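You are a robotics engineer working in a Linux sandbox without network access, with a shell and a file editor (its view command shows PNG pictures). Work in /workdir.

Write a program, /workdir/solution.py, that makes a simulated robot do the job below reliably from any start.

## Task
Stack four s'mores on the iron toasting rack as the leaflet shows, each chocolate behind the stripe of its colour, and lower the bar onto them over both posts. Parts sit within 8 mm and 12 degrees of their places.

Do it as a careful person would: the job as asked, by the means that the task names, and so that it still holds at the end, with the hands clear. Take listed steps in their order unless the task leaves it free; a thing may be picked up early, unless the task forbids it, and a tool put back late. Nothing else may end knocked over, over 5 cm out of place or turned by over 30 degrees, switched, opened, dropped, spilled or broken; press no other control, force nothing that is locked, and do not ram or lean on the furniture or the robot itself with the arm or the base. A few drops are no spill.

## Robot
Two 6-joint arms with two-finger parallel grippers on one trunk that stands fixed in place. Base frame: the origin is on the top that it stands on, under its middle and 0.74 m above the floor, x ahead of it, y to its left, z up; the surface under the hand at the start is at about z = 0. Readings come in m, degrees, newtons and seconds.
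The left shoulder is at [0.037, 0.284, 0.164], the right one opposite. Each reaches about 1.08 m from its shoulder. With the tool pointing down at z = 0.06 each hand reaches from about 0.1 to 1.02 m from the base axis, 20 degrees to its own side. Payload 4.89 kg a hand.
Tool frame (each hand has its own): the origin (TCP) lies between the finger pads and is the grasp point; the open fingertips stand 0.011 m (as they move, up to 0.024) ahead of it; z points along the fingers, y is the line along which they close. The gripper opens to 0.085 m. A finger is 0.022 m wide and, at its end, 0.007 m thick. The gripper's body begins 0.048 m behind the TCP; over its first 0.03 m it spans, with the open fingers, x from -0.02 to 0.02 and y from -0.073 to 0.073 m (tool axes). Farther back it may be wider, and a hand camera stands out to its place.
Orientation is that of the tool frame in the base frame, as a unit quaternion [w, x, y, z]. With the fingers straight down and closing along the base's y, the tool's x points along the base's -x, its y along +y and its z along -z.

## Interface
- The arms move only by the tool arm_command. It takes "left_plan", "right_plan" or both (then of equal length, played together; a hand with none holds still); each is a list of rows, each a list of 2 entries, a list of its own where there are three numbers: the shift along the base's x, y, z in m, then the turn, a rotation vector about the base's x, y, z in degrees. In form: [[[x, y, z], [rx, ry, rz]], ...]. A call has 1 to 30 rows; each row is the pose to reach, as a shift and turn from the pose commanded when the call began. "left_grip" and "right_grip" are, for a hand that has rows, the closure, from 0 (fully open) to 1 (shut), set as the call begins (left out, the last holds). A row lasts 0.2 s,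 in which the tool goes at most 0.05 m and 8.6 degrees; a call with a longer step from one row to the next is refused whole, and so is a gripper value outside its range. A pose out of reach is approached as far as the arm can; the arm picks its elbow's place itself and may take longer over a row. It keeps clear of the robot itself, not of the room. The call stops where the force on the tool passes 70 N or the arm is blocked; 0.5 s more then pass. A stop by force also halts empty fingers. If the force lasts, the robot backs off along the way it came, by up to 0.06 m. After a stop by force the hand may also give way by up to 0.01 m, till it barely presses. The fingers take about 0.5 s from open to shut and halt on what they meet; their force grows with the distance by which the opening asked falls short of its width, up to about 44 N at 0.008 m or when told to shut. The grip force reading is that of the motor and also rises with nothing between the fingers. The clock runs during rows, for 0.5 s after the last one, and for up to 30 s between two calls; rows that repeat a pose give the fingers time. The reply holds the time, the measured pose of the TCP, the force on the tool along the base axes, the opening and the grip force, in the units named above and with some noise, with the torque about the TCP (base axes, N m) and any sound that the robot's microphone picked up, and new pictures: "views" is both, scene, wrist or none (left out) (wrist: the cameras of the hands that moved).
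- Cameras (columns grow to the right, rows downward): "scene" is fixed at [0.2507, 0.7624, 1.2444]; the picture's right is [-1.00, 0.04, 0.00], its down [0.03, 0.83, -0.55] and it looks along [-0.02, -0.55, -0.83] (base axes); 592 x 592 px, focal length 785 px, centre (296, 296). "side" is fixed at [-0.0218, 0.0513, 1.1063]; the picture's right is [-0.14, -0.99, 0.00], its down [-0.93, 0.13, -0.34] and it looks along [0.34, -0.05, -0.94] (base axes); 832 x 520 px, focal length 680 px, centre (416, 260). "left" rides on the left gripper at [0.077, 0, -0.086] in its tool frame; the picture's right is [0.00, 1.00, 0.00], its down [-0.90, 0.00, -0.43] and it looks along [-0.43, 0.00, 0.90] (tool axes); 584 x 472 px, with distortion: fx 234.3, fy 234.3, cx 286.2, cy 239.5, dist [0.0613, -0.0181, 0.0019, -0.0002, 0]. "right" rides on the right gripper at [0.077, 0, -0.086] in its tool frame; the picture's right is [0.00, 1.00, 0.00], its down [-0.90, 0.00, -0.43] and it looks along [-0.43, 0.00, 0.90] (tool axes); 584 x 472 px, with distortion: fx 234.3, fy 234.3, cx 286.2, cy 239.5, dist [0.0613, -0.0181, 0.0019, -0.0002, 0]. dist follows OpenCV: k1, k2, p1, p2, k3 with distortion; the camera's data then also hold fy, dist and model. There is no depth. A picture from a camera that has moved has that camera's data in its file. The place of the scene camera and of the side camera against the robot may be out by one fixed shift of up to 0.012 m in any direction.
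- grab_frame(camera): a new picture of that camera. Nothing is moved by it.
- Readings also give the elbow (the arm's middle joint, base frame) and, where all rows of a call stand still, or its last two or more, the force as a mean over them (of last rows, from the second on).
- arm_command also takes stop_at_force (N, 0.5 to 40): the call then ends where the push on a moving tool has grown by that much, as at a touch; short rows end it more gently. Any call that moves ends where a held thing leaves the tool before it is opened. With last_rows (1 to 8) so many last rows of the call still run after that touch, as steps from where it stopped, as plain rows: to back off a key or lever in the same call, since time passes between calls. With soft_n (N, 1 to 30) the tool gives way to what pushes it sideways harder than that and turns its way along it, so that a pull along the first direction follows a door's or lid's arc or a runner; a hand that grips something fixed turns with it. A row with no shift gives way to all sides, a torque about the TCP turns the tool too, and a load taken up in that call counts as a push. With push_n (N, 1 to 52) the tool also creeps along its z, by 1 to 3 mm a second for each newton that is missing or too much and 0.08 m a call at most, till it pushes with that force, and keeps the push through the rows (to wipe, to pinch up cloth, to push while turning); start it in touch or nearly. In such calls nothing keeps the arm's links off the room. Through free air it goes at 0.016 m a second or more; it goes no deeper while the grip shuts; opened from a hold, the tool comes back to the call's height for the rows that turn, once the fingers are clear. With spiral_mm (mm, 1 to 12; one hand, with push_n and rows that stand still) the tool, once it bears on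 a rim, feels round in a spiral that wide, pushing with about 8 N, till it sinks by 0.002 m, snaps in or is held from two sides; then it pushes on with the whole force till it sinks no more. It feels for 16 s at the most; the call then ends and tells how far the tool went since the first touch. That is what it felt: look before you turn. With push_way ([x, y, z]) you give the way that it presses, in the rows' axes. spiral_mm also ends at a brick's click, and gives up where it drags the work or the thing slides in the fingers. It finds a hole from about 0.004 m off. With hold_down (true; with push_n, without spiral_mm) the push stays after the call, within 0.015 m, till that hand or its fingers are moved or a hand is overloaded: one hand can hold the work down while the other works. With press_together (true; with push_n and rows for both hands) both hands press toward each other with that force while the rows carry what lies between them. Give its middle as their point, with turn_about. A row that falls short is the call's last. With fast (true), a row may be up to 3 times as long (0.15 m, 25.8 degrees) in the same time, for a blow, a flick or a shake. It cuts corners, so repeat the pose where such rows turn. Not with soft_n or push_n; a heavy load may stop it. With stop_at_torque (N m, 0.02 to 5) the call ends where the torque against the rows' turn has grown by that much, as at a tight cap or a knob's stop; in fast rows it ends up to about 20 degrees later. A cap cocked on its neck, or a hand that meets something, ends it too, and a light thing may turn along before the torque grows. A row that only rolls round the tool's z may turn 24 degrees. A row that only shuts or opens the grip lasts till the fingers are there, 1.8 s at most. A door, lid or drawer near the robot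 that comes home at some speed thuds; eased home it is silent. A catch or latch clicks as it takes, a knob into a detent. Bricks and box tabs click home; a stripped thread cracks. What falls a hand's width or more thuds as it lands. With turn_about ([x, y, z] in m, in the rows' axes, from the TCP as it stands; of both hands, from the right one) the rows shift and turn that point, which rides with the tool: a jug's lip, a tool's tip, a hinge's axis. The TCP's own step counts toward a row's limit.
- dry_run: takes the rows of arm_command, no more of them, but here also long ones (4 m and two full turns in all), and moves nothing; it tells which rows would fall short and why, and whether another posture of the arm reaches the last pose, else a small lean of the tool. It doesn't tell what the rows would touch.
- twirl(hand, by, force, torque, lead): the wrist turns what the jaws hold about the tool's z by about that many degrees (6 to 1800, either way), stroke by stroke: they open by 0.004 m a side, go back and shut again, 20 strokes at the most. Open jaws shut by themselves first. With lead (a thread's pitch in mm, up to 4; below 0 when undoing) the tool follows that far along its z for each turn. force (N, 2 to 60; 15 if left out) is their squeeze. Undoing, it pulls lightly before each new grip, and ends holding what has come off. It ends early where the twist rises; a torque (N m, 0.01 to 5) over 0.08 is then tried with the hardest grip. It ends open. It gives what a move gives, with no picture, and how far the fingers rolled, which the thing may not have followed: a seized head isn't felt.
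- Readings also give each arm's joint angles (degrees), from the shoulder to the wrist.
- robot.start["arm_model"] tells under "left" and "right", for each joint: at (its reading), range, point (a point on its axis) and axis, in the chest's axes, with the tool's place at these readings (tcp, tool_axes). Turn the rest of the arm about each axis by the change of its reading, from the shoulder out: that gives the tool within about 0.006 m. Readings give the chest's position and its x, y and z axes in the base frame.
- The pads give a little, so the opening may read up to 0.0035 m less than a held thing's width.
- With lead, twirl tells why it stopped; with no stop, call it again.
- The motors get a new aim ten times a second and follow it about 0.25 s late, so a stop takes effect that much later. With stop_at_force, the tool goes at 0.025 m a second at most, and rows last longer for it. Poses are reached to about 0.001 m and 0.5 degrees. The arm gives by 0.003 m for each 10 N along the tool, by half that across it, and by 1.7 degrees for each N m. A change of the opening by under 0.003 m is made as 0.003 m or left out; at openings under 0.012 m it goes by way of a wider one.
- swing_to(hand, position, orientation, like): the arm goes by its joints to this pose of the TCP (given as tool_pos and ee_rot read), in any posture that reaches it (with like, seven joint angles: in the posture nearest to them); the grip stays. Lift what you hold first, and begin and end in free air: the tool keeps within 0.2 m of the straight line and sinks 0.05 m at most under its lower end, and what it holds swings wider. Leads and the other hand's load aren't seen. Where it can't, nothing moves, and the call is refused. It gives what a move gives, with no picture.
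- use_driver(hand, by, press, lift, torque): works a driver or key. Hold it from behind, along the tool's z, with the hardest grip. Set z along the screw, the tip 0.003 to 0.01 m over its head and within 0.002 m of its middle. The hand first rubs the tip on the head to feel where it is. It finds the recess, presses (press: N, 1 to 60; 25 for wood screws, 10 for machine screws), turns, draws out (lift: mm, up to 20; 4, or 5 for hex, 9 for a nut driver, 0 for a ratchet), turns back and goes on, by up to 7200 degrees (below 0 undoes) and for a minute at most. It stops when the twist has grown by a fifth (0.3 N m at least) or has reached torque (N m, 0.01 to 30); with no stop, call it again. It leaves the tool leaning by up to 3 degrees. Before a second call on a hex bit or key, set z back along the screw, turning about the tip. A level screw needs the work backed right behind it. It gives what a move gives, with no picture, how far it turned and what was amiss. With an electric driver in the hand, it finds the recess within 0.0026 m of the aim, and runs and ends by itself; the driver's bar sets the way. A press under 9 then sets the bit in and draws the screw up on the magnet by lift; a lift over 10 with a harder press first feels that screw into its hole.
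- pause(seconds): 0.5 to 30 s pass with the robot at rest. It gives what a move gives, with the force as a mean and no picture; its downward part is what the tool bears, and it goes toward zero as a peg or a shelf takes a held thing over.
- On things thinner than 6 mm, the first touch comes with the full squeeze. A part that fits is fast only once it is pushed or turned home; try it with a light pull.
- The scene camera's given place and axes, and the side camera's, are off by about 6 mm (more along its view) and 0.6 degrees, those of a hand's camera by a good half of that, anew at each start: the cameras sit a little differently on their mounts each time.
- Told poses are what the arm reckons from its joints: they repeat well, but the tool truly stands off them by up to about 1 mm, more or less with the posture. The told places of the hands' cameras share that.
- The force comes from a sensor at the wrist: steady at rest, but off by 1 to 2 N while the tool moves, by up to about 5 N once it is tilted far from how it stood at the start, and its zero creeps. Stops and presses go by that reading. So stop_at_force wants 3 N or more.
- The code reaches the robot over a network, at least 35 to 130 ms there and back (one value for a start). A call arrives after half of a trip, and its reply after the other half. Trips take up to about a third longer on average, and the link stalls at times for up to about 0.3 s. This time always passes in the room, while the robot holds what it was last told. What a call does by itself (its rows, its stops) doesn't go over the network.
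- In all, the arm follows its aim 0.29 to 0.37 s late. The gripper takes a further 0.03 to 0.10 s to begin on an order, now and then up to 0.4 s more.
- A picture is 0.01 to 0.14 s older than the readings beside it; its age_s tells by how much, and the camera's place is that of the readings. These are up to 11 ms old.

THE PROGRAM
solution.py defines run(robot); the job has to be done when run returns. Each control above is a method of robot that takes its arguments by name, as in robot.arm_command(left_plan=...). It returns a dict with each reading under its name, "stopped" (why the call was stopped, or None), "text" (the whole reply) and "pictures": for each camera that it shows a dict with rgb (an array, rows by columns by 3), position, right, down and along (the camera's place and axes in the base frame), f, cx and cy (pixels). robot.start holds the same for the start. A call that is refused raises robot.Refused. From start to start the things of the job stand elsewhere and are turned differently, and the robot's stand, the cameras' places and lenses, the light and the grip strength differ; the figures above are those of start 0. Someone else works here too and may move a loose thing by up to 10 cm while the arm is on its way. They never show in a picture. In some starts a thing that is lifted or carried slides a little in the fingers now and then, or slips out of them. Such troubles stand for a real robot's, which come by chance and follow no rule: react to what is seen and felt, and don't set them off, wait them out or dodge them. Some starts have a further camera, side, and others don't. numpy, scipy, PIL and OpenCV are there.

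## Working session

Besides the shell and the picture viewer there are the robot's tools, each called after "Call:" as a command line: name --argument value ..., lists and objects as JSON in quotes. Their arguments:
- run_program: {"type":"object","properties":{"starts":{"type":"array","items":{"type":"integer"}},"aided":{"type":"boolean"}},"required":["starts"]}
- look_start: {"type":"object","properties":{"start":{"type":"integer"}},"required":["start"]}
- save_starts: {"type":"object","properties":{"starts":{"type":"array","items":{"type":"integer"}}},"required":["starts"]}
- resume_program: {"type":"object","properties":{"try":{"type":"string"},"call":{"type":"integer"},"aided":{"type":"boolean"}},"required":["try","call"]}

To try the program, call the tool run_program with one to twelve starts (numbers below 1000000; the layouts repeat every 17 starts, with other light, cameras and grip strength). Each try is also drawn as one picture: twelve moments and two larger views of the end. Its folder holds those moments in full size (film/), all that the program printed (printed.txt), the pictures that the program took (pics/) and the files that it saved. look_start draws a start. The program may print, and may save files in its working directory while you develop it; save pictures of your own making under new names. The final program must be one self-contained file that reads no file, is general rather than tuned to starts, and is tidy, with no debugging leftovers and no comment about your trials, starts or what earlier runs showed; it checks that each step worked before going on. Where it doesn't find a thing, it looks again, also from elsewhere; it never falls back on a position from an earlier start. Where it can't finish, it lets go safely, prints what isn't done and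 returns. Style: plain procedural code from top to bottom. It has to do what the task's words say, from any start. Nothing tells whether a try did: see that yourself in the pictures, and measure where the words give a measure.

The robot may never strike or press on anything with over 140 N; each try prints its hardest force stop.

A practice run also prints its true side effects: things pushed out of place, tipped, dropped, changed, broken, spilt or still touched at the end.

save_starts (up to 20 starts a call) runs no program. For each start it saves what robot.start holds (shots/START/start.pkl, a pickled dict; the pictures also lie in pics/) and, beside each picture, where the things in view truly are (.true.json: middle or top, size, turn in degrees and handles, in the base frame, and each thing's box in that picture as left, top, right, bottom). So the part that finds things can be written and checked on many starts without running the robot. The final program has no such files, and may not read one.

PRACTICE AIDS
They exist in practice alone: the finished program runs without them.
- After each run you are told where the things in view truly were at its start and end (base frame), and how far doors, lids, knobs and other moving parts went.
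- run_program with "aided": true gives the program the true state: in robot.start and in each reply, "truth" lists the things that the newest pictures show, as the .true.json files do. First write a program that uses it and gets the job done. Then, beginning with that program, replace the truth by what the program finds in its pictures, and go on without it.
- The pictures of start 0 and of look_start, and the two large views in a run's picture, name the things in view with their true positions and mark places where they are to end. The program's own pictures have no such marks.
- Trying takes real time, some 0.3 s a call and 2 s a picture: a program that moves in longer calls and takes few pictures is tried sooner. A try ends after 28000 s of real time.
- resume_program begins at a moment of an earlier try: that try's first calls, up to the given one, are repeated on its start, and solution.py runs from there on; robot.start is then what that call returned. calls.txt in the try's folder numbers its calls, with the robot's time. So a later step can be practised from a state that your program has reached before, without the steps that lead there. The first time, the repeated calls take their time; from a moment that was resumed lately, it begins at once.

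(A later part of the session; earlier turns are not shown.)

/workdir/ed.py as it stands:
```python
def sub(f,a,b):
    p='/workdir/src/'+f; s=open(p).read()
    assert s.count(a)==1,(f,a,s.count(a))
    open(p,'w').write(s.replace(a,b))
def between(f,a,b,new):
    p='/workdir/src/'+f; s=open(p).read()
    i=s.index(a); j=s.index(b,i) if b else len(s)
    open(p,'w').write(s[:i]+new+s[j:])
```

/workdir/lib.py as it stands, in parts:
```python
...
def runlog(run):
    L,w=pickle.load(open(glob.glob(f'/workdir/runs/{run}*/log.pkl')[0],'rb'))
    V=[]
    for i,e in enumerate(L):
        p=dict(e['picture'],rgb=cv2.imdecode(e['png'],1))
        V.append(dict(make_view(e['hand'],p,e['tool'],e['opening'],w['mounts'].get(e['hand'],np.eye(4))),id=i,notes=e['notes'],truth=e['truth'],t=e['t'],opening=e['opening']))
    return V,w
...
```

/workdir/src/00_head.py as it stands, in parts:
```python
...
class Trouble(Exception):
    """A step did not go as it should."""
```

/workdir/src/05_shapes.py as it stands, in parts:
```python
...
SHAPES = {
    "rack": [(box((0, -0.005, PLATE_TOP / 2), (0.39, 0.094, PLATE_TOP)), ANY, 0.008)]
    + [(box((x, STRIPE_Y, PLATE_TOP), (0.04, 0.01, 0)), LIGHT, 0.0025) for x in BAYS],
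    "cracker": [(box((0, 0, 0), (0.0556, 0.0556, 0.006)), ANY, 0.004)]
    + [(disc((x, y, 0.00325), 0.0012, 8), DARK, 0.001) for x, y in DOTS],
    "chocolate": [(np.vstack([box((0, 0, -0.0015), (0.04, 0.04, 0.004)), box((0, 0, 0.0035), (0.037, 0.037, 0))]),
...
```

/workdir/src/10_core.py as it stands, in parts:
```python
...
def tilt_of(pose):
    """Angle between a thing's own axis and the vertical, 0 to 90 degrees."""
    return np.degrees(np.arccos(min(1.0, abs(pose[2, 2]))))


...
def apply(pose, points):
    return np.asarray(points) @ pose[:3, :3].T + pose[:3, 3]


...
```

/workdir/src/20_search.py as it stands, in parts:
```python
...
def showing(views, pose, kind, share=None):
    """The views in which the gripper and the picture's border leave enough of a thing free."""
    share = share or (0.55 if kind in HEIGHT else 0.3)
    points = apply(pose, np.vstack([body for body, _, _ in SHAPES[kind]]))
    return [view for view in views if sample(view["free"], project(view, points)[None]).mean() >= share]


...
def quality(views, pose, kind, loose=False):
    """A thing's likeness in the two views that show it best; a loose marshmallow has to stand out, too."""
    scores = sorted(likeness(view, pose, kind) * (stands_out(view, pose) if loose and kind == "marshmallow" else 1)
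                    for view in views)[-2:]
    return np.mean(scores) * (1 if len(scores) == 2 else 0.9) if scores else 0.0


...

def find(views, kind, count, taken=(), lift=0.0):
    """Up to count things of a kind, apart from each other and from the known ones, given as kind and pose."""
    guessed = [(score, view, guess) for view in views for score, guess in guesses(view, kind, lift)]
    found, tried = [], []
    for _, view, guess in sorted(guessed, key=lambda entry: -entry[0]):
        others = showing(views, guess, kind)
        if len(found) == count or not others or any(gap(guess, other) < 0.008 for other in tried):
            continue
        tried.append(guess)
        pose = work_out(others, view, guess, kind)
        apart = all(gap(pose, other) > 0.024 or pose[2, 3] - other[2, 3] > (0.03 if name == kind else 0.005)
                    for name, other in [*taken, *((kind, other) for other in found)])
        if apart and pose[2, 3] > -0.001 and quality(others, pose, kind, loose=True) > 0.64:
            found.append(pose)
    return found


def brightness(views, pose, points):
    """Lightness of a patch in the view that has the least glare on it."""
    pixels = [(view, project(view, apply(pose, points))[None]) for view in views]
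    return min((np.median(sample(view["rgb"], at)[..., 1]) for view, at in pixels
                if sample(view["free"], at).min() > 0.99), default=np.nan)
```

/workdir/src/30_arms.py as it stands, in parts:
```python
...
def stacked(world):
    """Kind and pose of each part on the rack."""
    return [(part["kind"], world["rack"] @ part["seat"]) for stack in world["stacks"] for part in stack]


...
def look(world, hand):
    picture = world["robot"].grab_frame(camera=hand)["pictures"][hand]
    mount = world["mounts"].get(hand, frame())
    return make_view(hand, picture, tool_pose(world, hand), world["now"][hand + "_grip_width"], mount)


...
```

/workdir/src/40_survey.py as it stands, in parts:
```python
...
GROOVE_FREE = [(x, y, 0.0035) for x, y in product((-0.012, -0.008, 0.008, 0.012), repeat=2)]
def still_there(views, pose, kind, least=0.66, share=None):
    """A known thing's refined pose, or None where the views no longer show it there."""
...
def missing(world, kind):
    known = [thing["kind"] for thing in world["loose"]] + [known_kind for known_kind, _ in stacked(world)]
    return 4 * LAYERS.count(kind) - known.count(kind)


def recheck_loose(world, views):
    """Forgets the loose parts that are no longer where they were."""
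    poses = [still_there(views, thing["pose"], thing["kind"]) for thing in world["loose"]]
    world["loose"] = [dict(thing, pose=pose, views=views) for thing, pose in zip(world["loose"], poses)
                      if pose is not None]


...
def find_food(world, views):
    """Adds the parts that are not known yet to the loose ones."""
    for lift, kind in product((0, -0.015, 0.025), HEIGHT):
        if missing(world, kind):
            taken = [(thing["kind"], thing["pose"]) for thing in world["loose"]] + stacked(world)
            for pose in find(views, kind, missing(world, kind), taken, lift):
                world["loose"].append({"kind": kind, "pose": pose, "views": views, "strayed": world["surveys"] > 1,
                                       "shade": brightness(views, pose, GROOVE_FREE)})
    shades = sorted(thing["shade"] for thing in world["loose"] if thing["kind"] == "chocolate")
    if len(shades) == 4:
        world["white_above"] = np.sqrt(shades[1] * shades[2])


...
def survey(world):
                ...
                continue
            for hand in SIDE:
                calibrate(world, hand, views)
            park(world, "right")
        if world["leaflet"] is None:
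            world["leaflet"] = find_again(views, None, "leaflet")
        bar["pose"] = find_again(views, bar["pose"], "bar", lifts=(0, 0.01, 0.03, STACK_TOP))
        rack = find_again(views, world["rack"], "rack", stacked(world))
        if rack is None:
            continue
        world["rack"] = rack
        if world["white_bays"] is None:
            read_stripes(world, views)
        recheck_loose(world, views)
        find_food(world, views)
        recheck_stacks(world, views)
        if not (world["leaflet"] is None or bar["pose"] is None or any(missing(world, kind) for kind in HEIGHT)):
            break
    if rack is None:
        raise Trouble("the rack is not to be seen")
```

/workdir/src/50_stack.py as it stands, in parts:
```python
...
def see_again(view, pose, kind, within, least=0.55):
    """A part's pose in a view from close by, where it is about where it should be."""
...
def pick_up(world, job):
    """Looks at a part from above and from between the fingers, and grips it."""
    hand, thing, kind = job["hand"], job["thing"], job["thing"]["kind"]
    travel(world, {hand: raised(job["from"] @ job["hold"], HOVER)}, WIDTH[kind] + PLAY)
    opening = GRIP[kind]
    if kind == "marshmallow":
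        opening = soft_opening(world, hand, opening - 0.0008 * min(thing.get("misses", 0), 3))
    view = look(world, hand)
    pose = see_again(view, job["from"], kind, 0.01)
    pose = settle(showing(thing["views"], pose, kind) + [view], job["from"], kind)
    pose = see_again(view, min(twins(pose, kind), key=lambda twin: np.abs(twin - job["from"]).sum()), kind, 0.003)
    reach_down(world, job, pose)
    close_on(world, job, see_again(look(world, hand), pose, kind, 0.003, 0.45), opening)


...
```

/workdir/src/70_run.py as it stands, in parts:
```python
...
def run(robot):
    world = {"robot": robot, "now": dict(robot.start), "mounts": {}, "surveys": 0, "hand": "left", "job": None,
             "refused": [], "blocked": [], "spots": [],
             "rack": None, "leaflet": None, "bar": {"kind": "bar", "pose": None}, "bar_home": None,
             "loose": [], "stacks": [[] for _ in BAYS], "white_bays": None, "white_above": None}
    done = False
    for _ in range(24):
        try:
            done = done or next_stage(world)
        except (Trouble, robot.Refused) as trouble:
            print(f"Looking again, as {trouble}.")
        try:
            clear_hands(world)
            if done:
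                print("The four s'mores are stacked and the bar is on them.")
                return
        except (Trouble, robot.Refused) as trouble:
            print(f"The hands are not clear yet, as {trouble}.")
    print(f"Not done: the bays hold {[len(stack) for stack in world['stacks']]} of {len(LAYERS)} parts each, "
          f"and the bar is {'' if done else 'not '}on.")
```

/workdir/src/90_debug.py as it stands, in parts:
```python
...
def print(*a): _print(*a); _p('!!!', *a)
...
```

```bash
cd /workdir && python3 - <<'E'
from ed import *
sub('20_search.py','''def find(views, kind, count, taken=(), lift=0.0):''','''def credible(views, pose, kind):
    """Whether a fit is a thing of this kind. Many things look a little like a marshmallow on its side."""
    lowest = apply(pose, SHAPES[kind][0][0])[:, 2].min()
    on_its_side = kind == "marshmallow" and tilt_of(pose) > 60
    return (pose[2, 3] > -0.001 and not (on_its_side and lowest < -0.002)
            and quality(views, pose, kind, loose=True) > (0.81 if on_its_side else 0.64))


def find(views, kind, count, taken=(), lift=0.0):''')
sub('20_search.py','''        if apart and pose[2, 3] > -0.001 and quality(others, pose, kind, loose=True) > 0.64:''','''        if apart and credible(others, pose, kind):''')
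sub('40_survey.py','''    """Forgets the loose parts that are no longer where they were."""
    poses = [still_there(views, thing["pose"], thing["kind"]) for thing in world["loose"]]
    world["loose"] = [dict(thing, pose=pose, views=views) for thing, pose in zip(world["loose"], poses)
                      if pose is not None]
''','''    """Forgets the loose parts that are no longer where they were, or were not found there from close by."""
    world["doubts"] += [(thing["kind"], thing["pose"]) for thing in world["loose"] if thing["doubted"]]
    poses = [still_there(views, thing["pose"], thing["kind"]) for thing in world["loose"]]
    world["loose"] = [dict(thing, pose=pose, views=views) for thing, pose in zip(world["loose"], poses)
                      if pose is not None and not thing["doubted"]]
''')
sub('40_survey.py','''            taken = [(thing["kind"], thing["pose"]) for thing in world["loose"]] + stacked(world)
            for pose in find(views, kind, missing(world, kind), taken, lift):
                world["loose"].append({"kind": kind, "pose": pose, "views": views, "strayed": world["surveys"] > 1,
                                       "shade": brightness(views, pose, GROOVE_FREE)})
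''','''            taken = [(thing["kind"], thing["pose"]) for thing in world["loose"]] + stacked(world)
            taken += [(name, pose) for name, pose in world["doubts"] if name == kind]
            for pose in find(views, kind, missing(world, kind), taken, lift):
                world["loose"].append({"kind": kind, "pose": pose, "views": views, "strayed": world["surveys"] > 1,
                                       "doubted": False, "shade": brightness(views, pose, GROOVE_FREE)})
''')
sub('40_survey.py','''            break
    if rack is None:
        raise Trouble("the rack is not to be seen")
''','''            return
    if rack is None:
        raise Trouble("the rack is not to be seen")
    if world["doubts"]:
        world["doubts"].clear()
        find_food(world, views)
''')
sub('50_stack.py','''    view = look(world, hand)
    pose = see_again(view, job["from"], kind, 0.01)
''','''    view = look(world, hand)
    thing["doubted"] = True
    pose = see_again(view, job["from"], kind, 0.01)
    thing["doubted"] = False
''')
sub('70_run.py','''"refused": [], "blocked": [], "spots": [],''','''"refused": [], "blocked": [], "doubts": [], "spots": [],''')
sub('70_run.py','''    done = False
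''','''    done, setbacks = False, (Trouble, robot.Refused, ValueError, cv2.error)
''')
s=open('src/70_run.py').read().replace('except (Trouble, robot.Refused) as trouble','except setbacks as trouble'); open('src/70_run.py','w').write(s)
E
./build.sh; cat > /tmp/a.py <<'E'
from lib import *
import sys
for run in ('015_start75','017_start75','015_start70','015_start71','017_start81','015_start81','015_start82','017_start89'):
    try: V,w=runlog(run)
    except Exception as e: continue
    t=time.time()
    F=find(V[:14],'marshmallow',6)
    print(run,'%.0fs'%(time.time()-t),[(np.round(p[:3,3]*1e3).astype(int).tolist(),round(tilt_of(p)),round(quality(showing(V[:14],p,'marshmallow'),p,'marshmallow',True),2)) for p in F])
E
python3 - < /tmp/a.py
```

```text
1499 solution.py
015_start75 9s [([480, -18, 15], 0, np.float64(0.95)), ([441, -414, 15], 0, np.float64(0.94)), ([421, -10, 15], 0, np.float64(0.97)), ([494, -310, 17], 83, np.float64(0.98))]
017_start75 9s [([480, -19, 15], 0, np.float64(0.94)), ([441, -415, 15], 0, np.float64(0.95)), ([421, -10, 15], 0, np.float64(0.97)), ([494, -310, 17], 83, np.float64(0.98))]
015_start70 12s [([132, -272, 15], 0, np.float64(0.8)), ([475, -2, 19], 27, np.float64(0.96)), ([148, -64, 15], 0, np.float64(0.89))]
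015_start71 15s [([530, -298, 15], 0, np.float64(0.97)), ([431, 25, 15], 0, np.float64(0.97)), ([477, -150, 19], 21, np.float64(0.98)), ([159, -230, 15], 0, np.float64(0.83))]
015_start81 16s [([524, -324, 15], 0, np.float64(0.98)), ([429, 21, 15], 0, np.float64(0.97)), ([406, -36, 15], 0, np.float64(0.98)), ([450, -65, 15], 87, np.float64(0.98))]
015_start82 10s [([441, 100, 15], 0, np.float64(0.95)), ([506, -203, 15], 0, np.float64(0.94)), ([431, -128, 23], 0, np.float64(0.93)), ([463, -294, 15], 83, np.float64(0.97))]
017_start89 9s [([514, -192, 15], 0, np.float64(0.93)), ([479, 93, 15], 0, np.float64(0.98)), ([426, 68, 15], 0, np.float64(0.98)), ([180, -34, 15], 0, np.float64(0.83))]
```

Call:
run_program --starts '[90,91,92,93,95,96,97,100,101]' --aided true

```text
start 90: the program ran to its end; ended at 887 s after 354 calls; force stops 0; side effects: none; picture: runs/018_start90/film.png
truly, at the start (base frame, m): iron toasting rack middle [0.167, 0.051, 0.038], turned -105.0 degrees; graham cracker middle [0.339, 0.331, 0.018], turned -92.0 degrees; graham cracker middle [0.342, 0.408, 0.018], turned -87.0 degrees; graham cracker middle [0.253, 0.321, 0.018], turned -88.0 degrees; graham cracker middle [0.251, 0.409, 0.018], turned -97.0 degrees; graham cracker middle [0.347, -0.232, 0.018], turned -95.0 degrees; graham cracker middle [0.341, -0.309, 0.018], turned -89.0 degrees; graham cracker middle [0.247, -0.227, 0.018], turned -83.0 degrees; graham cracker middle [0.246, -0.306, 0.018], turned -94.0 degrees; milk chocolate square middle [0.435, 0.171, 0.019], turned -90.0 degrees; white chocolate square middle [0.435, 0.317, 0.019], turned -90.0 degrees; milk chocolate square middle [0.435, 0.244, 0.019], turned -90.0 degrees; white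 chocolate square middle [0.435, 0.39, 0.019], turned -90.0 degrees; marshmallow middle [0.448, -0.219, 0.023], turned -20.0 degrees; marshmallow middle [0.497, -0.023, 0.015], turned 50.0 degrees; marshmallow middle [0.455, 0.063, 0.015], turned 36.0 degrees
truly, at the end (base frame, m): iron toasting rack middle [0.167, 0.051, 0.038], turned -105.0 degrees; graham cracker middle [0.204, 0.165, 0.009], turned -105.0 degrees; graham cracker middle [0.141, -0.066, 0.009], turned 164.0 degrees; graham cracker middle [0.205, 0.166, 0.052], turned 164.0 degrees; graham cracker middle [0.183, 0.088, 0.052], turned 164.0 degrees; graham cracker middle [0.161, 0.011, 0.009], turned -105.0 degrees; graham cracker middle [0.183, 0.088, 0.009], turned -105.0 degrees; graham cracker middle [0.141, -0.066, 0.052], turned 165.0 degrees; graham cracker middle [0.162, 0.012, 0.052], turned -16.0 degrees; milk chocolate square middle [0.163, 0.011, 0.016], turned 165.0 degrees; white chocolate square middle [0.184, 0.088, 0.016], turned 165.0 degrees; milk chocolate square middle [0.205, 0.165, 0.016], turned -15.0 degrees; white chocolate square middle [0.142, -0.066, 0.016], turned 165.0 degrees; marshmallow middle [0.183, 0.088, 0.034], turned -54.0 degrees; marshmallow middle [0.162, 0.011, 0.034], turned -71.0 degrees; marshmallow middle [0.204, 0.165, 0.034], turned 20.0 degrees
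The four s'mores are stacked and the bar is on them.

start 91: the program ran to its end; ended at 787 s after 338 calls; force stops 0; side effects: none; picture: runs/018_start91/film.png
truly, at the start (base frame, m): iron toasting rack middle [0.266, 0.096, 0.038], turned -91.0 degrees; graham cracker middle [0.339, 0.362, 0.018], turned -87.0 degrees; graham cracker middle [0.347, 0.452, 0.018], turned -93.0 degrees; graham cracker middle [0.262, 0.364, 0.018], turned -80.0 degrees; graham cracker middle [0.255, 0.46, 0.018], turned -90.0 degrees; graham cracker middle [0.336, -0.162, 0.018], turned -84.0 degrees; graham cracker middle [0.334, -0.24, 0.018], turned -93.0 degrees; graham cracker middle [0.254, -0.173, 0.018], turned -86.0 degrees; graham cracker middle [0.255, -0.267, 0.018], turned -98.0 degrees; milk chocolate square middle [0.435, 0.22, 0.019], turned -90.0 degrees; white chocolate square middle [0.435, 0.367, 0.019], turned -90.0 degrees; milk chocolate square middle [0.435, 0.294, 0.019], turned -90.0 degrees; white chocolate square middle [0.435, 0.44, 0.019], turned -90.0 degrees; marshmallow middle [0.17, 0.054, 0.015], turned -43.0 degrees; marshmallow middle [0.426, 0.109, 0.015], turned -178.0 degrees; marshmallow middle [0.56, -0.164, 0.015], turned 5.0 degrees
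truly, at the end (base frame, m): iron toasting rack middle [0.266, 0.096, 0.038], turned -91.0 degrees; graham cracker middle [0.271, 0.136, 0.052], turned 179.0 degrees; graham cracker middle [0.272, 0.217, 0.009], turned -91.0 degrees; graham cracker middle [0.27, 0.056, 0.052], turned 179.0 degrees; graham cracker middle [0.273, 0.216, 0.052], turned 179.0 degrees; graham cracker middle [0.269, -0.024, 0.009], turned 179.0 degrees; graham cracker middle [0.27, 0.056, 0.009], turned -1.0 degrees; graham cracker middle [0.271, 0.136, 0.009], turned -1.0 degrees; graham cracker middle [0.269, -0.023, 0.052], turned 89.0 degrees; milk chocolate square middle [0.27, 0.057, 0.016], turned 179.0 degrees; white chocolate square middle [0.27, -0.024, 0.016], turned 179.0 degrees; milk chocolate square middle [0.273, 0.217, 0.016], turned 0.0 degrees; white chocolate square middle [0.272, 0.137, 0.016], turned 179.0 degrees; marshmallow middle [0.272, 0.217, 0.034], turned -9.0 degrees; marshmallow middle [0.27, -0.024, 0.034], turned 91.0 degrees; marshmallow middle [0.27, 0.056, 0.034], turned -94.0 degrees
The four s'mores are stacked and the bar is on them.

start 92: the program ran to its end; ended at 1055 s after 464 calls; force stops 0; side effects: none; picture: runs/018_start92/film.png
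truly, at the start (base frame, m): iron toasting rack middle [0.152, -0.021, 0.038], turned 79.0 degrees; graham cracker middle [0.343, 0.272, 0.018], turned -85.0 degrees; graham cracker middle [0.333, 0.359, 0.018], turned -87.0 degrees; graham cracker middle [0.249, 0.277, 0.018], turned -91.0 degrees; graham cracker middle [0.249, 0.352, 0.018], turned -94.0 degrees; graham cracker middle [0.338, -0.278, 0.018], turned -97.0 degrees; graham cracker middle [0.338, -0.369, 0.018], turned -97.0 degrees; graham cracker middle [0.248, -0.284, 0.018], turned -82.0 degrees; graham cracker middle [0.261, -0.372, 0.018], turned -88.0 degrees; milk chocolate square middle [0.434, 0.137, 0.019], turned -87.0 degrees; white chocolate square middle [0.435, 0.267, 0.019], turned -90.0 degrees; milk chocolate square middle [0.435, 0.194, 0.019], turned -90.0 degrees; white chocolate square middle [0.433, 0.332, 0.019], turned -89.0 degrees; marshmallow middle [0.494, -0.309, 0.016], turned 87.0 degrees; marshmallow middle [0.421, -0.009, 0.015], turned 14.0 degrees; marshmallow middle [0.479, -0.017, 0.015], turned 51.0 degrees
truly, at the end (base frame, m): iron toasting rack middle [0.152, -0.021, 0.038], turned 79.0 degrees; graham cracker middle [0.156, 0.019, 0.009], turned 79.0 degrees; graham cracker middle [0.14, -0.059, 0.009], turned -101.0 degrees; graham cracker middle [0.171, 0.097, 0.052], turned -101.0 degrees; graham cracker middle [0.155, 0.019, 0.052], turned -11.0 degrees; graham cracker middle [0.123, -0.137, 0.009], turned 168.0 degrees; graham cracker middle [0.171, 0.097, 0.009], turned -11.0 degrees; graham cracker middle [0.123, -0.138, 0.052], turned -11.0 degrees; graham cracker middle [0.139, -0.058, 0.052], turned -102.0 degrees; milk chocolate square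 middle [0.155, 0.019, 0.016], turned -12.0 degrees; white chocolate square middle [0.171, 0.097, 0.016], turned -10.0 degrees; milk chocolate square middle [0.122, -0.138, 0.016], turned -100.0 degrees; white chocolate square middle [0.14, -0.058, 0.016], turned 78.0 degrees; marshmallow middle [0.155, 0.02, 0.034], turned 37.0 degrees; marshmallow middle [0.14, -0.059, 0.034], turned 123.0 degrees; marshmallow middle [0.123, -0.137, 0.034], turned 133.0 degrees
Looking again, as the arm was stopped in row 14 (right hand): the held thing left the tool; the commanded pose is now the measured one.
Looking again, as the arm was stopped in row 8 (right hand): the held thing left the tool; the commanded pose is now the measured one.
Looking again, as the arm was stopped in row 17 (right hand): the held thing left the tool; the commanded pose is now the measured one.
The four s'mores are stacked and the bar is on them.

start 93: the program ran to its end; ended at 920 s after 353 calls; force stops 0; side effects: none; picture: runs/018_start93/film.png
truly, at the start (base frame, m): iron toasting rack middle [0.274, -0.017, 0.038], turned -90.0 degrees; graham cracker middle [0.335, 0.285, 0.018], turned -89.0 degrees; graham cracker middle [0.336, 0.359, 0.018], turned -91.0 degrees; graham cracker middle [0.261, 0.258, 0.018], turned -87.0 degrees; graham cracker middle [0.248, 0.358, 0.018], turned -95.0 degrees; graham cracker middle [0.341, -0.271, 0.018], turned -92.0 degrees; graham cracker middle [0.337, -0.356, 0.018], turned -82.0 degrees; graham cracker middle [0.256, -0.263, 0.018], turned -97.0 degrees; graham cracker middle [0.253, -0.364, 0.018], turned -99.0 degrees; milk chocolate square middle [0.435, 0.12, 0.019], turned -90.0 degrees; white chocolate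 square middle [0.438, 0.259, 0.019], turned -94.0 degrees; milk chocolate square middle [0.437, 0.197, 0.019], turned -90.0 degrees; white chocolate square middle [0.435, 0.34, 0.019], turned -90.0 degrees; marshmallow middle [0.127, -0.133, 0.015], turned -29.0 degrees; marshmallow middle [0.45, -0.144, 0.023], turned 14.0 degrees; marshmallow middle [0.37, -0.454, 0.015], turned 86.0 degrees
truly, at the end (base frame, m): iron toasting rack middle [0.274, -0.017, 0.038], turned -90.0 degrees; graham cracker middle [0.279, -0.137, 0.009], turned -180.0 degrees; graham cracker middle [0.28, -0.057, 0.009], turned 89.0 degrees; graham cracker middle [0.279, -0.058, 0.052], turned 179.0 degrees; graham cracker middle [0.279, 0.101, 0.052], turned 180.0 degrees; graham cracker middle [0.28, 0.103, 0.009], turned 0.0 degrees; graham cracker middle [0.279, 0.023, 0.009], turned -91.0 degrees; graham cracker middle [0.279, 0.024, 0.052], turned 90.0 degrees; graham cracker middle [0.279, -0.138, 0.052], turned 180.0 degrees; milk chocolate square middle [0.28, 0.103, 0.016], turned 1.0 degrees; white chocolate square middle [0.28, -0.137, 0.016], turned 89.0 degrees; milk chocolate square middle [0.279, -0.057, 0.016], turned -180.0 degrees; white chocolate square middle [0.28, 0.022, 0.016], turned -180.0 degrees; marshmallow middle [0.279, -0.138, 0.034], turned -33.0 degrees; marshmallow middle [0.279, -0.059, 0.034], turned -74.0 degrees; marshmallow middle [0.28, 0.105, 0.034], turned 172.0 degrees
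The four s'mores are stacked and the bar is on them.

start 95: the program ran to its end; ended at 851 s after 350 calls; force stops 0; side effects: none; picture: runs/018_start95/film.png
truly, at the start (base frame, m): iron toasting rack middle [0.226, 0.043, 0.038], turned -90.0 degrees; graham cracker middle [0.295, 0.328, 0.018], turned -92.0 degrees; graham cracker middle [0.296, 0.416, 0.018], turned -95.0 degrees; graham cracker middle [0.201, 0.329, 0.018], turned -97.0 degrees; graham cracker middle [0.203, 0.409, 0.018], turned -91.0 degrees; graham cracker middle [0.293, -0.222, 0.018], turned -83.0 degrees; graham cracker middle [0.29, -0.301, 0.018], turned -81.0 degrees; graham cracker middle [0.199, -0.213, 0.018], turned -85.0 degrees; graham cracker middle [0.206, -0.306, 0.018], turned -94.0 degrees; milk chocolate square middle [0.385, 0.171, 0.019], turned -90.0 degrees; white chocolate square middle [0.385, 0.317, 0.019], turned -90.0 degrees; milk chocolate square middle [0.385, 0.244, 0.019], turned -90.0 degrees; white chocolate square middle [0.388, 0.38, 0.019], turned -89.0 degrees; marshmallow middle [0.133, -0.05, 0.015], turned 167.0 degrees; marshmallow middle [0.363, -0.291, 0.023], turned -31.0 degrees; marshmallow middle [0.394, 0.052, 0.015], turned 76.0 degrees
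truly, at the end (base frame, m): iron toasting rack middle [0.226, 0.043, 0.038], turned -90.0 degrees; graham cracker middle [0.231, 0.162, 0.009], turned -180.0 degrees; graham cracker middle [0.231, 0.162, 0.052], turned -180.0 degrees; graham cracker middle [0.231, 0.001, 0.052], turned 0.0 degrees; graham cracker middle [0.231, 0.082, 0.052], turned -180.0 degrees; graham cracker middle [0.231, 0.083, 0.009], turned 0.0 degrees; graham cracker middle [0.231, 0.003, 0.009], turned 180.0 degrees; graham cracker middle [0.231, -0.077, 0.009], turned -90.0 degrees; graham cracker middle [0.231, -0.076, 0.052], turned 0.0 degrees; milk chocolate square middle [0.232, 0.163, 0.016], turned -179.0 degrees; white chocolate square middle [0.232, 0.083, 0.016], turned -179.0 degrees; milk chocolate square middle [0.232, 0.002, 0.016], turned -180.0 degrees; white chocolate square middle [0.232, -0.077, 0.016], turned 180.0 degrees; marshmallow middle [0.23, 0.001, 0.034], turned -104.0 degrees; marshmallow middle [0.231, -0.077, 0.034], turned -113.0 degrees; marshmallow middle [0.232, 0.082, 0.034], turned -9.0 degrees
The four s'mores are stacked and the bar is on them.

start 96: the program ran to its end; ended at 929 s after 405 calls; force stops 0; side effects: none; picture: runs/018_start96/film.png
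truly, at the start (base frame, m): iron toasting rack middle [0.226, 0.019, 0.038], turned -94.0 degrees; graham cracker middle [0.341, 0.271, 0.018], turned -92.0 degrees; graham cracker middle [0.34, 0.371, 0.018], turned -85.0 degrees; graham cracker middle [0.262, 0.271, 0.018], turned -80.0 degrees; graham cracker middle [0.25, 0.369, 0.018], turned -99.0 degrees; graham cracker middle [0.345, -0.264, 0.018], turned -92.0 degrees; graham cracker middle [0.337, -0.365, 0.018], turned -102.0 degrees; graham cracker middle [0.263, -0.262, 0.018], turned -93.0 degrees; graham cracker middle [0.253, -0.359, 0.018], turned -91.0 degrees; milk chocolate square middle [0.436, 0.126, 0.019], turned -87.0 degrees; white chocolate square middle [0.433, 0.254, 0.019], turned -87.0 degrees; milk chocolate square middle [0.435, 0.193, 0.019], turned -90.0 degrees; white chocolate square middle [0.438, 0.333, 0.019], turned -95.0 degrees; marshmallow middle [0.491, -0.05, 0.015], turned 29.0 degrees; marshmallow middle [0.432, 0.038, 0.015], turned 130.0 degrees; marshmallow middle [0.434, -0.164, 0.023], turned -119.0 degrees
truly, at the end (base frame, m): iron toasting rack middle [0.226, 0.019, 0.038], turned -94.0 degrees; graham cracker middle [0.223, -0.1, 0.009], turned 176.0 degrees; graham cracker middle [0.233, 0.059, 0.009], turned -3.0 degrees; graham cracker middle [0.239, 0.139, 0.052], turned -93.0 degrees; graham cracker middle [0.228, -0.021, 0.052], turned 176.0 degrees; graham cracker middle [0.229, -0.021, 0.009], turned -4.0 degrees; graham cracker middle [0.239, 0.139, 0.009], turned 86.0 degrees; graham cracker middle [0.223, -0.101, 0.052], turned 176.0 degrees; graham cracker middle [0.234, 0.059, 0.052], turned -4.0 degrees; milk chocolate square middle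 [0.229, -0.02, 0.016], turned -4.0 degrees; white chocolate square middle [0.234, 0.059, 0.016], turned -93.0 degrees; milk chocolate square middle [0.239, 0.139, 0.016], turned -4.0 degrees; white chocolate square middle [0.224, -0.1, 0.016], turned 87.0 degrees; marshmallow middle [0.234, 0.059, 0.034], turned 119.0 degrees; marshmallow middle [0.229, -0.02, 0.034], turned -149.0 degrees; marshmallow middle [0.223, -0.1, 0.034], turned 154.0 degrees
Looking again, as the arm was stopped in row 10 (right hand): the held thing left the tool; the commanded pose is now the measured one.
Looking again, as the chocolate has slid in the fingers.
The four s'mores are stacked and the bar is on them.

start 97: the program ran to its end; ended at 1044 s after 455 calls; force stops 0; side effects: none; picture: runs/018_start97/film.png
truly, at the start (base frame, m): iron toasting rack middle [0.271, -0.002, 0.038], turned -91.0 degrees; graham cracker middle [0.334, 0.263, 0.018], turned -102.0 degrees; graham cracker middle [0.339, 0.351, 0.018], turned -88.0 degrees; graham cracker middle [0.246, 0.276, 0.018], turned -86.0 degrees; graham cracker middle [0.253, 0.359, 0.018], turned -91.0 degrees; graham cracker middle [0.337, -0.26, 0.018], turned -94.0 degrees; graham cracker middle [0.34, -0.338, 0.018], turned -86.0 degrees; graham cracker middle [0.253, -0.275, 0.018], turned -85.0 degrees; graham cracker middle [0.256, -0.36, 0.018], turned -84.0 degrees; milk chocolate square middle [0.435, 0.12, 0.019], turned -90.0 degrees; white chocolate square middle [0.435, 0.267, 0.019], turned -90.0 degrees; milk chocolate square middle [0.433, 0.183, 0.019], turned -93.0 degrees; white chocolate square middle [0.433, 0.324, 0.019], turned -87.0 degrees; marshmallow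 middle [0.148, -0.018, 0.015], turned -73.0 degrees; marshmallow middle [0.441, -0.1, 0.023], turned 8.0 degrees; marshmallow middle [0.469, 0.038, 0.015], turned -144.0 degrees
truly, at the end (base frame, m): iron toasting rack middle [0.271, -0.002, 0.038], turned -91.0 degrees; graham cracker middle [0.275, -0.122, 0.009], turned 89.0 degrees; graham cracker middle [0.276, 0.037, 0.009], turned -1.0 degrees; graham cracker middle [0.334, 0.262, 0.018], turned 168.0 degrees; graham cracker middle [0.247, 0.277, 0.018], turned -87.0 degrees; graham cracker middle [0.278, 0.117, 0.009], turned -91.0 degrees; graham cracker middle [0.322, -0.038, 0.02], turned 54.0 degrees; graham cracker middle [0.338, -0.26, 0.018], turned -3.0 degrees; graham cracker middle [0.254, -0.276, 0.018], turned -85.0 degrees; milk chocolate square middle [0.435, 0.12, 0.019], turned -90.0 degrees; white chocolate square middle [0.435, 0.267, 0.019], turned -90.0 degrees; milk chocolate square middle [0.433, 0.183, 0.019], turned -93.0 degrees; white chocolate square middle [0.433, 0.324, 0.019], turned -87.0 degrees; marshmallow middle [0.148, -0.018, 0.015], turned -73.0 degrees; marshmallow middle [0.441, -0.1, 0.023], turned 8.0 degrees; marshmallow middle [0.469, 0.038, 0.015], turned -144.0 degrees
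Looking again, as the arm was stopped in row 28 (right hand): the held thing left the tool; the commanded pose is now the measured one.
Looking again, as the arm was stopped in row 27 (right hand): the held thing left the tool; the commanded pose is now the measured one.
Looking again, as no cracker can be brought to the rack.
Looking again, as no cracker can be brought to the rack.
Looking again, as no cracker can be brought to the rack.
Looking again, as no cracker can be brought to the rack.
Looking again, as no cracker can be brought to the rack.
Looking again, as no cracker can be brought to the rack.
Looking again, as no cracker can be brought to the rack.
Looking again, as no cracker can be brought to the rack.
Looking again, as no cracker can be brought to the rack.
Looking again, as no cracker can be brought to the rack.
Looking again, as no cracker can be brought to the rack.
Looking again, as no cracker can be brought to the rack.
Looking again, as no cracker can be brought to the rack.
Looking again, as no cracker can be brought to the rack.
Looking again, as no cracker can be brought to the rack.
Looking again, as no cracker can be brought to the rack.
Looking again, as no cracker can be brought to the rack.
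Looking again, as no cracker can be brought to the rack.
Looking again, as no cracker can be brought to the rack.
Looking again, as no cracker can be brought to the rack.
Looking again, as no cracker can be brought to the rack.
Looking again, as no cracker can be brought to the rack.
Not done: the bays hold [1, 1, 0, 1] of 4 parts each, and the bar is not on.

start 100: the program ran to its end; ended at 1000 s after 395 calls; force stops 0; side effects: none; picture: runs/018_start100/film.png
truly, at the start (base frame, m): iron toasting rack middle [0.221, -0.007, 0.038], turned -99.0 degrees; graham cracker middle [0.345, 0.279, 0.018], turned -95.0 degrees; graham cracker middle [0.332, 0.366, 0.018], turned -87.0 degrees; graham cracker middle [0.257, 0.275, 0.018], turned -82.0 degrees; graham cracker middle [0.247, 0.358, 0.018], turned -94.0 degrees; graham cracker middle [0.34, -0.273, 0.018], turned -89.0 degrees; graham cracker middle [0.341, -0.359, 0.018], turned -89.0 degrees; graham cracker middle [0.247, -0.282, 0.018], turned -86.0 degrees; graham cracker middle [0.251, -0.362, 0.018], turned -90.0 degrees; milk chocolate square middle [0.435, 0.121, 0.019], turned -90.0 degrees; white chocolate square middle [0.437, 0.271, 0.019], turned -95.0 degrees; milk chocolate square middle [0.435, 0.194, 0.019], turned -90.0 degrees; white chocolate square middle [0.433, 0.331, 0.019], turned -86.0 degrees; marshmallow middle [0.46, -0.021, 0.015], turned -20.0 degrees; marshmallow middle [0.512, -0.286, 0.015], turned 91.0 degrees; marshmallow middle [0.205, -0.473, 0.015], turned -42.0 degrees
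truly, at the end (base frame, m): iron toasting rack middle [0.221, -0.007, 0.038], turned -99.0 degrees; graham cracker middle [0.22, -0.047, 0.009], turned -99.0 degrees; graham cracker middle [0.207, -0.126, 0.009], turned 171.0 degrees; graham cracker middle [0.232, 0.031, 0.052], turned 171.0 degrees; graham cracker middle [0.245, 0.111, 0.052], turned 171.0 degrees; graham cracker middle [0.246, 0.112, 0.009], turned -9.0 degrees; graham cracker middle [0.232, 0.032, 0.009], turned 81.0 degrees; graham cracker middle [0.207, -0.126, 0.052], turned -9.0 degrees; graham cracker middle [0.219, -0.046, 0.052], turned -9.0 degrees; milk chocolate square middle [0.245, 0.11, 0.016], turned -9.0 degrees; white chocolate square middle [0.233, 0.032, 0.016], turned -99.0 degrees; milk chocolate square middle [0.22, -0.046, 0.016], turned -9.0 degrees; white chocolate square middle [0.208, -0.126, 0.016], turned 171.0 degrees; marshmallow middle [0.206, -0.126, 0.034], turned -114.0 degrees; marshmallow middle [0.219, -0.046, 0.034], turned 175.0 degrees; marshmallow middle [0.245, 0.111, 0.034], turned -133.0 degrees
The four s'mores are stacked and the bar is on them.

start 101: the program ran to its end; ended at 1061 s after 443 calls; force stops 0; side effects: none; picture: runs/018_start101/film.png
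truly, at the start (base frame, m): iron toasting rack middle [0.277, -0.016, 0.038], turned -88.0 degrees; graham cracker middle [0.344, 0.262, 0.018], turned -93.0 degrees; graham cracker middle [0.336, 0.365, 0.018], turned -87.0 degrees; graham cracker middle [0.262, 0.266, 0.018], turned -86.0 degrees; graham cracker middle [0.252, 0.345, 0.018], turned -86.0 degrees; graham cracker middle [0.341, -0.271, 0.018], turned -92.0 degrees; graham cracker middle [0.341, -0.356, 0.018], turned -83.0 degrees; graham cracker middle [0.255, -0.277, 0.018], turned -87.0 degrees; graham cracker middle [0.252, -0.363, 0.018], turned -87.0 degrees; milk chocolate square middle [0.435, 0.12, 0.019], turned -90.0 degrees; white chocolate square middle [0.436, 0.253, 0.019], turned -84.0 degrees; milk chocolate square middle [0.435, 0.193, 0.019], turned -90.0 degrees; white chocolate square middle [0.435, 0.34, 0.019], turned -90.0 degrees; marshmallow middle [0.128, -0.071, 0.015], turned -124.0 degrees; marshmallow middle [0.43, -0.029, 0.015], turned 33.0 degrees; marshmallow middle [0.527, -0.05, 0.015], turned -118.0 degrees
truly, at the end (base frame, m): iron toasting rack middle [0.277, -0.016, 0.038], turned -88.0 degrees; graham cracker middle [0.28, 0.024, 0.009], turned 92.0 degrees; graham cracker middle [0.285, -0.136, 0.009], turned -179.0 degrees; graham cracker middle [0.279, 0.104, 0.052], turned -178.0 degrees; graham cracker middle [0.281, 0.024, 0.052], turned -178.0 degrees; graham cracker middle [0.278, 0.104, 0.009], turned 2.0 degrees; graham cracker middle [0.283, -0.056, 0.009], turned 92.0 degrees; graham cracker middle [0.286, -0.137, 0.052], turned -89.0 degrees; graham cracker middle [0.283, -0.056, 0.052], turned -179.0 degrees; milk chocolate square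 middle [0.284, -0.057, 0.016], turned 179.0 degrees; white chocolate square middle [0.286, -0.135, 0.016], turned 91.0 degrees; milk chocolate square middle [0.279, 0.103, 0.016], turned 2.0 degrees; white chocolate square middle [0.281, 0.024, 0.016], turned -178.0 degrees; marshmallow middle [0.285, -0.136, 0.034], turned -149.0 degrees; marshmallow middle [0.283, -0.057, 0.034], turned -57.0 degrees; marshmallow middle [0.278, 0.105, 0.034], turned -31.0 degrees
Looking again, as the arm was stopped in row 26 (right hand): the held thing left the tool; the commanded pose is now the measured one.
Looking again, as the eyes do not go over the posts.
Looking again, as the arm was stopped in row 5 (left hand): the held thing left the tool; the commanded pose is now the measured one.
The four s'mores are stacked and the bar is on them.
```

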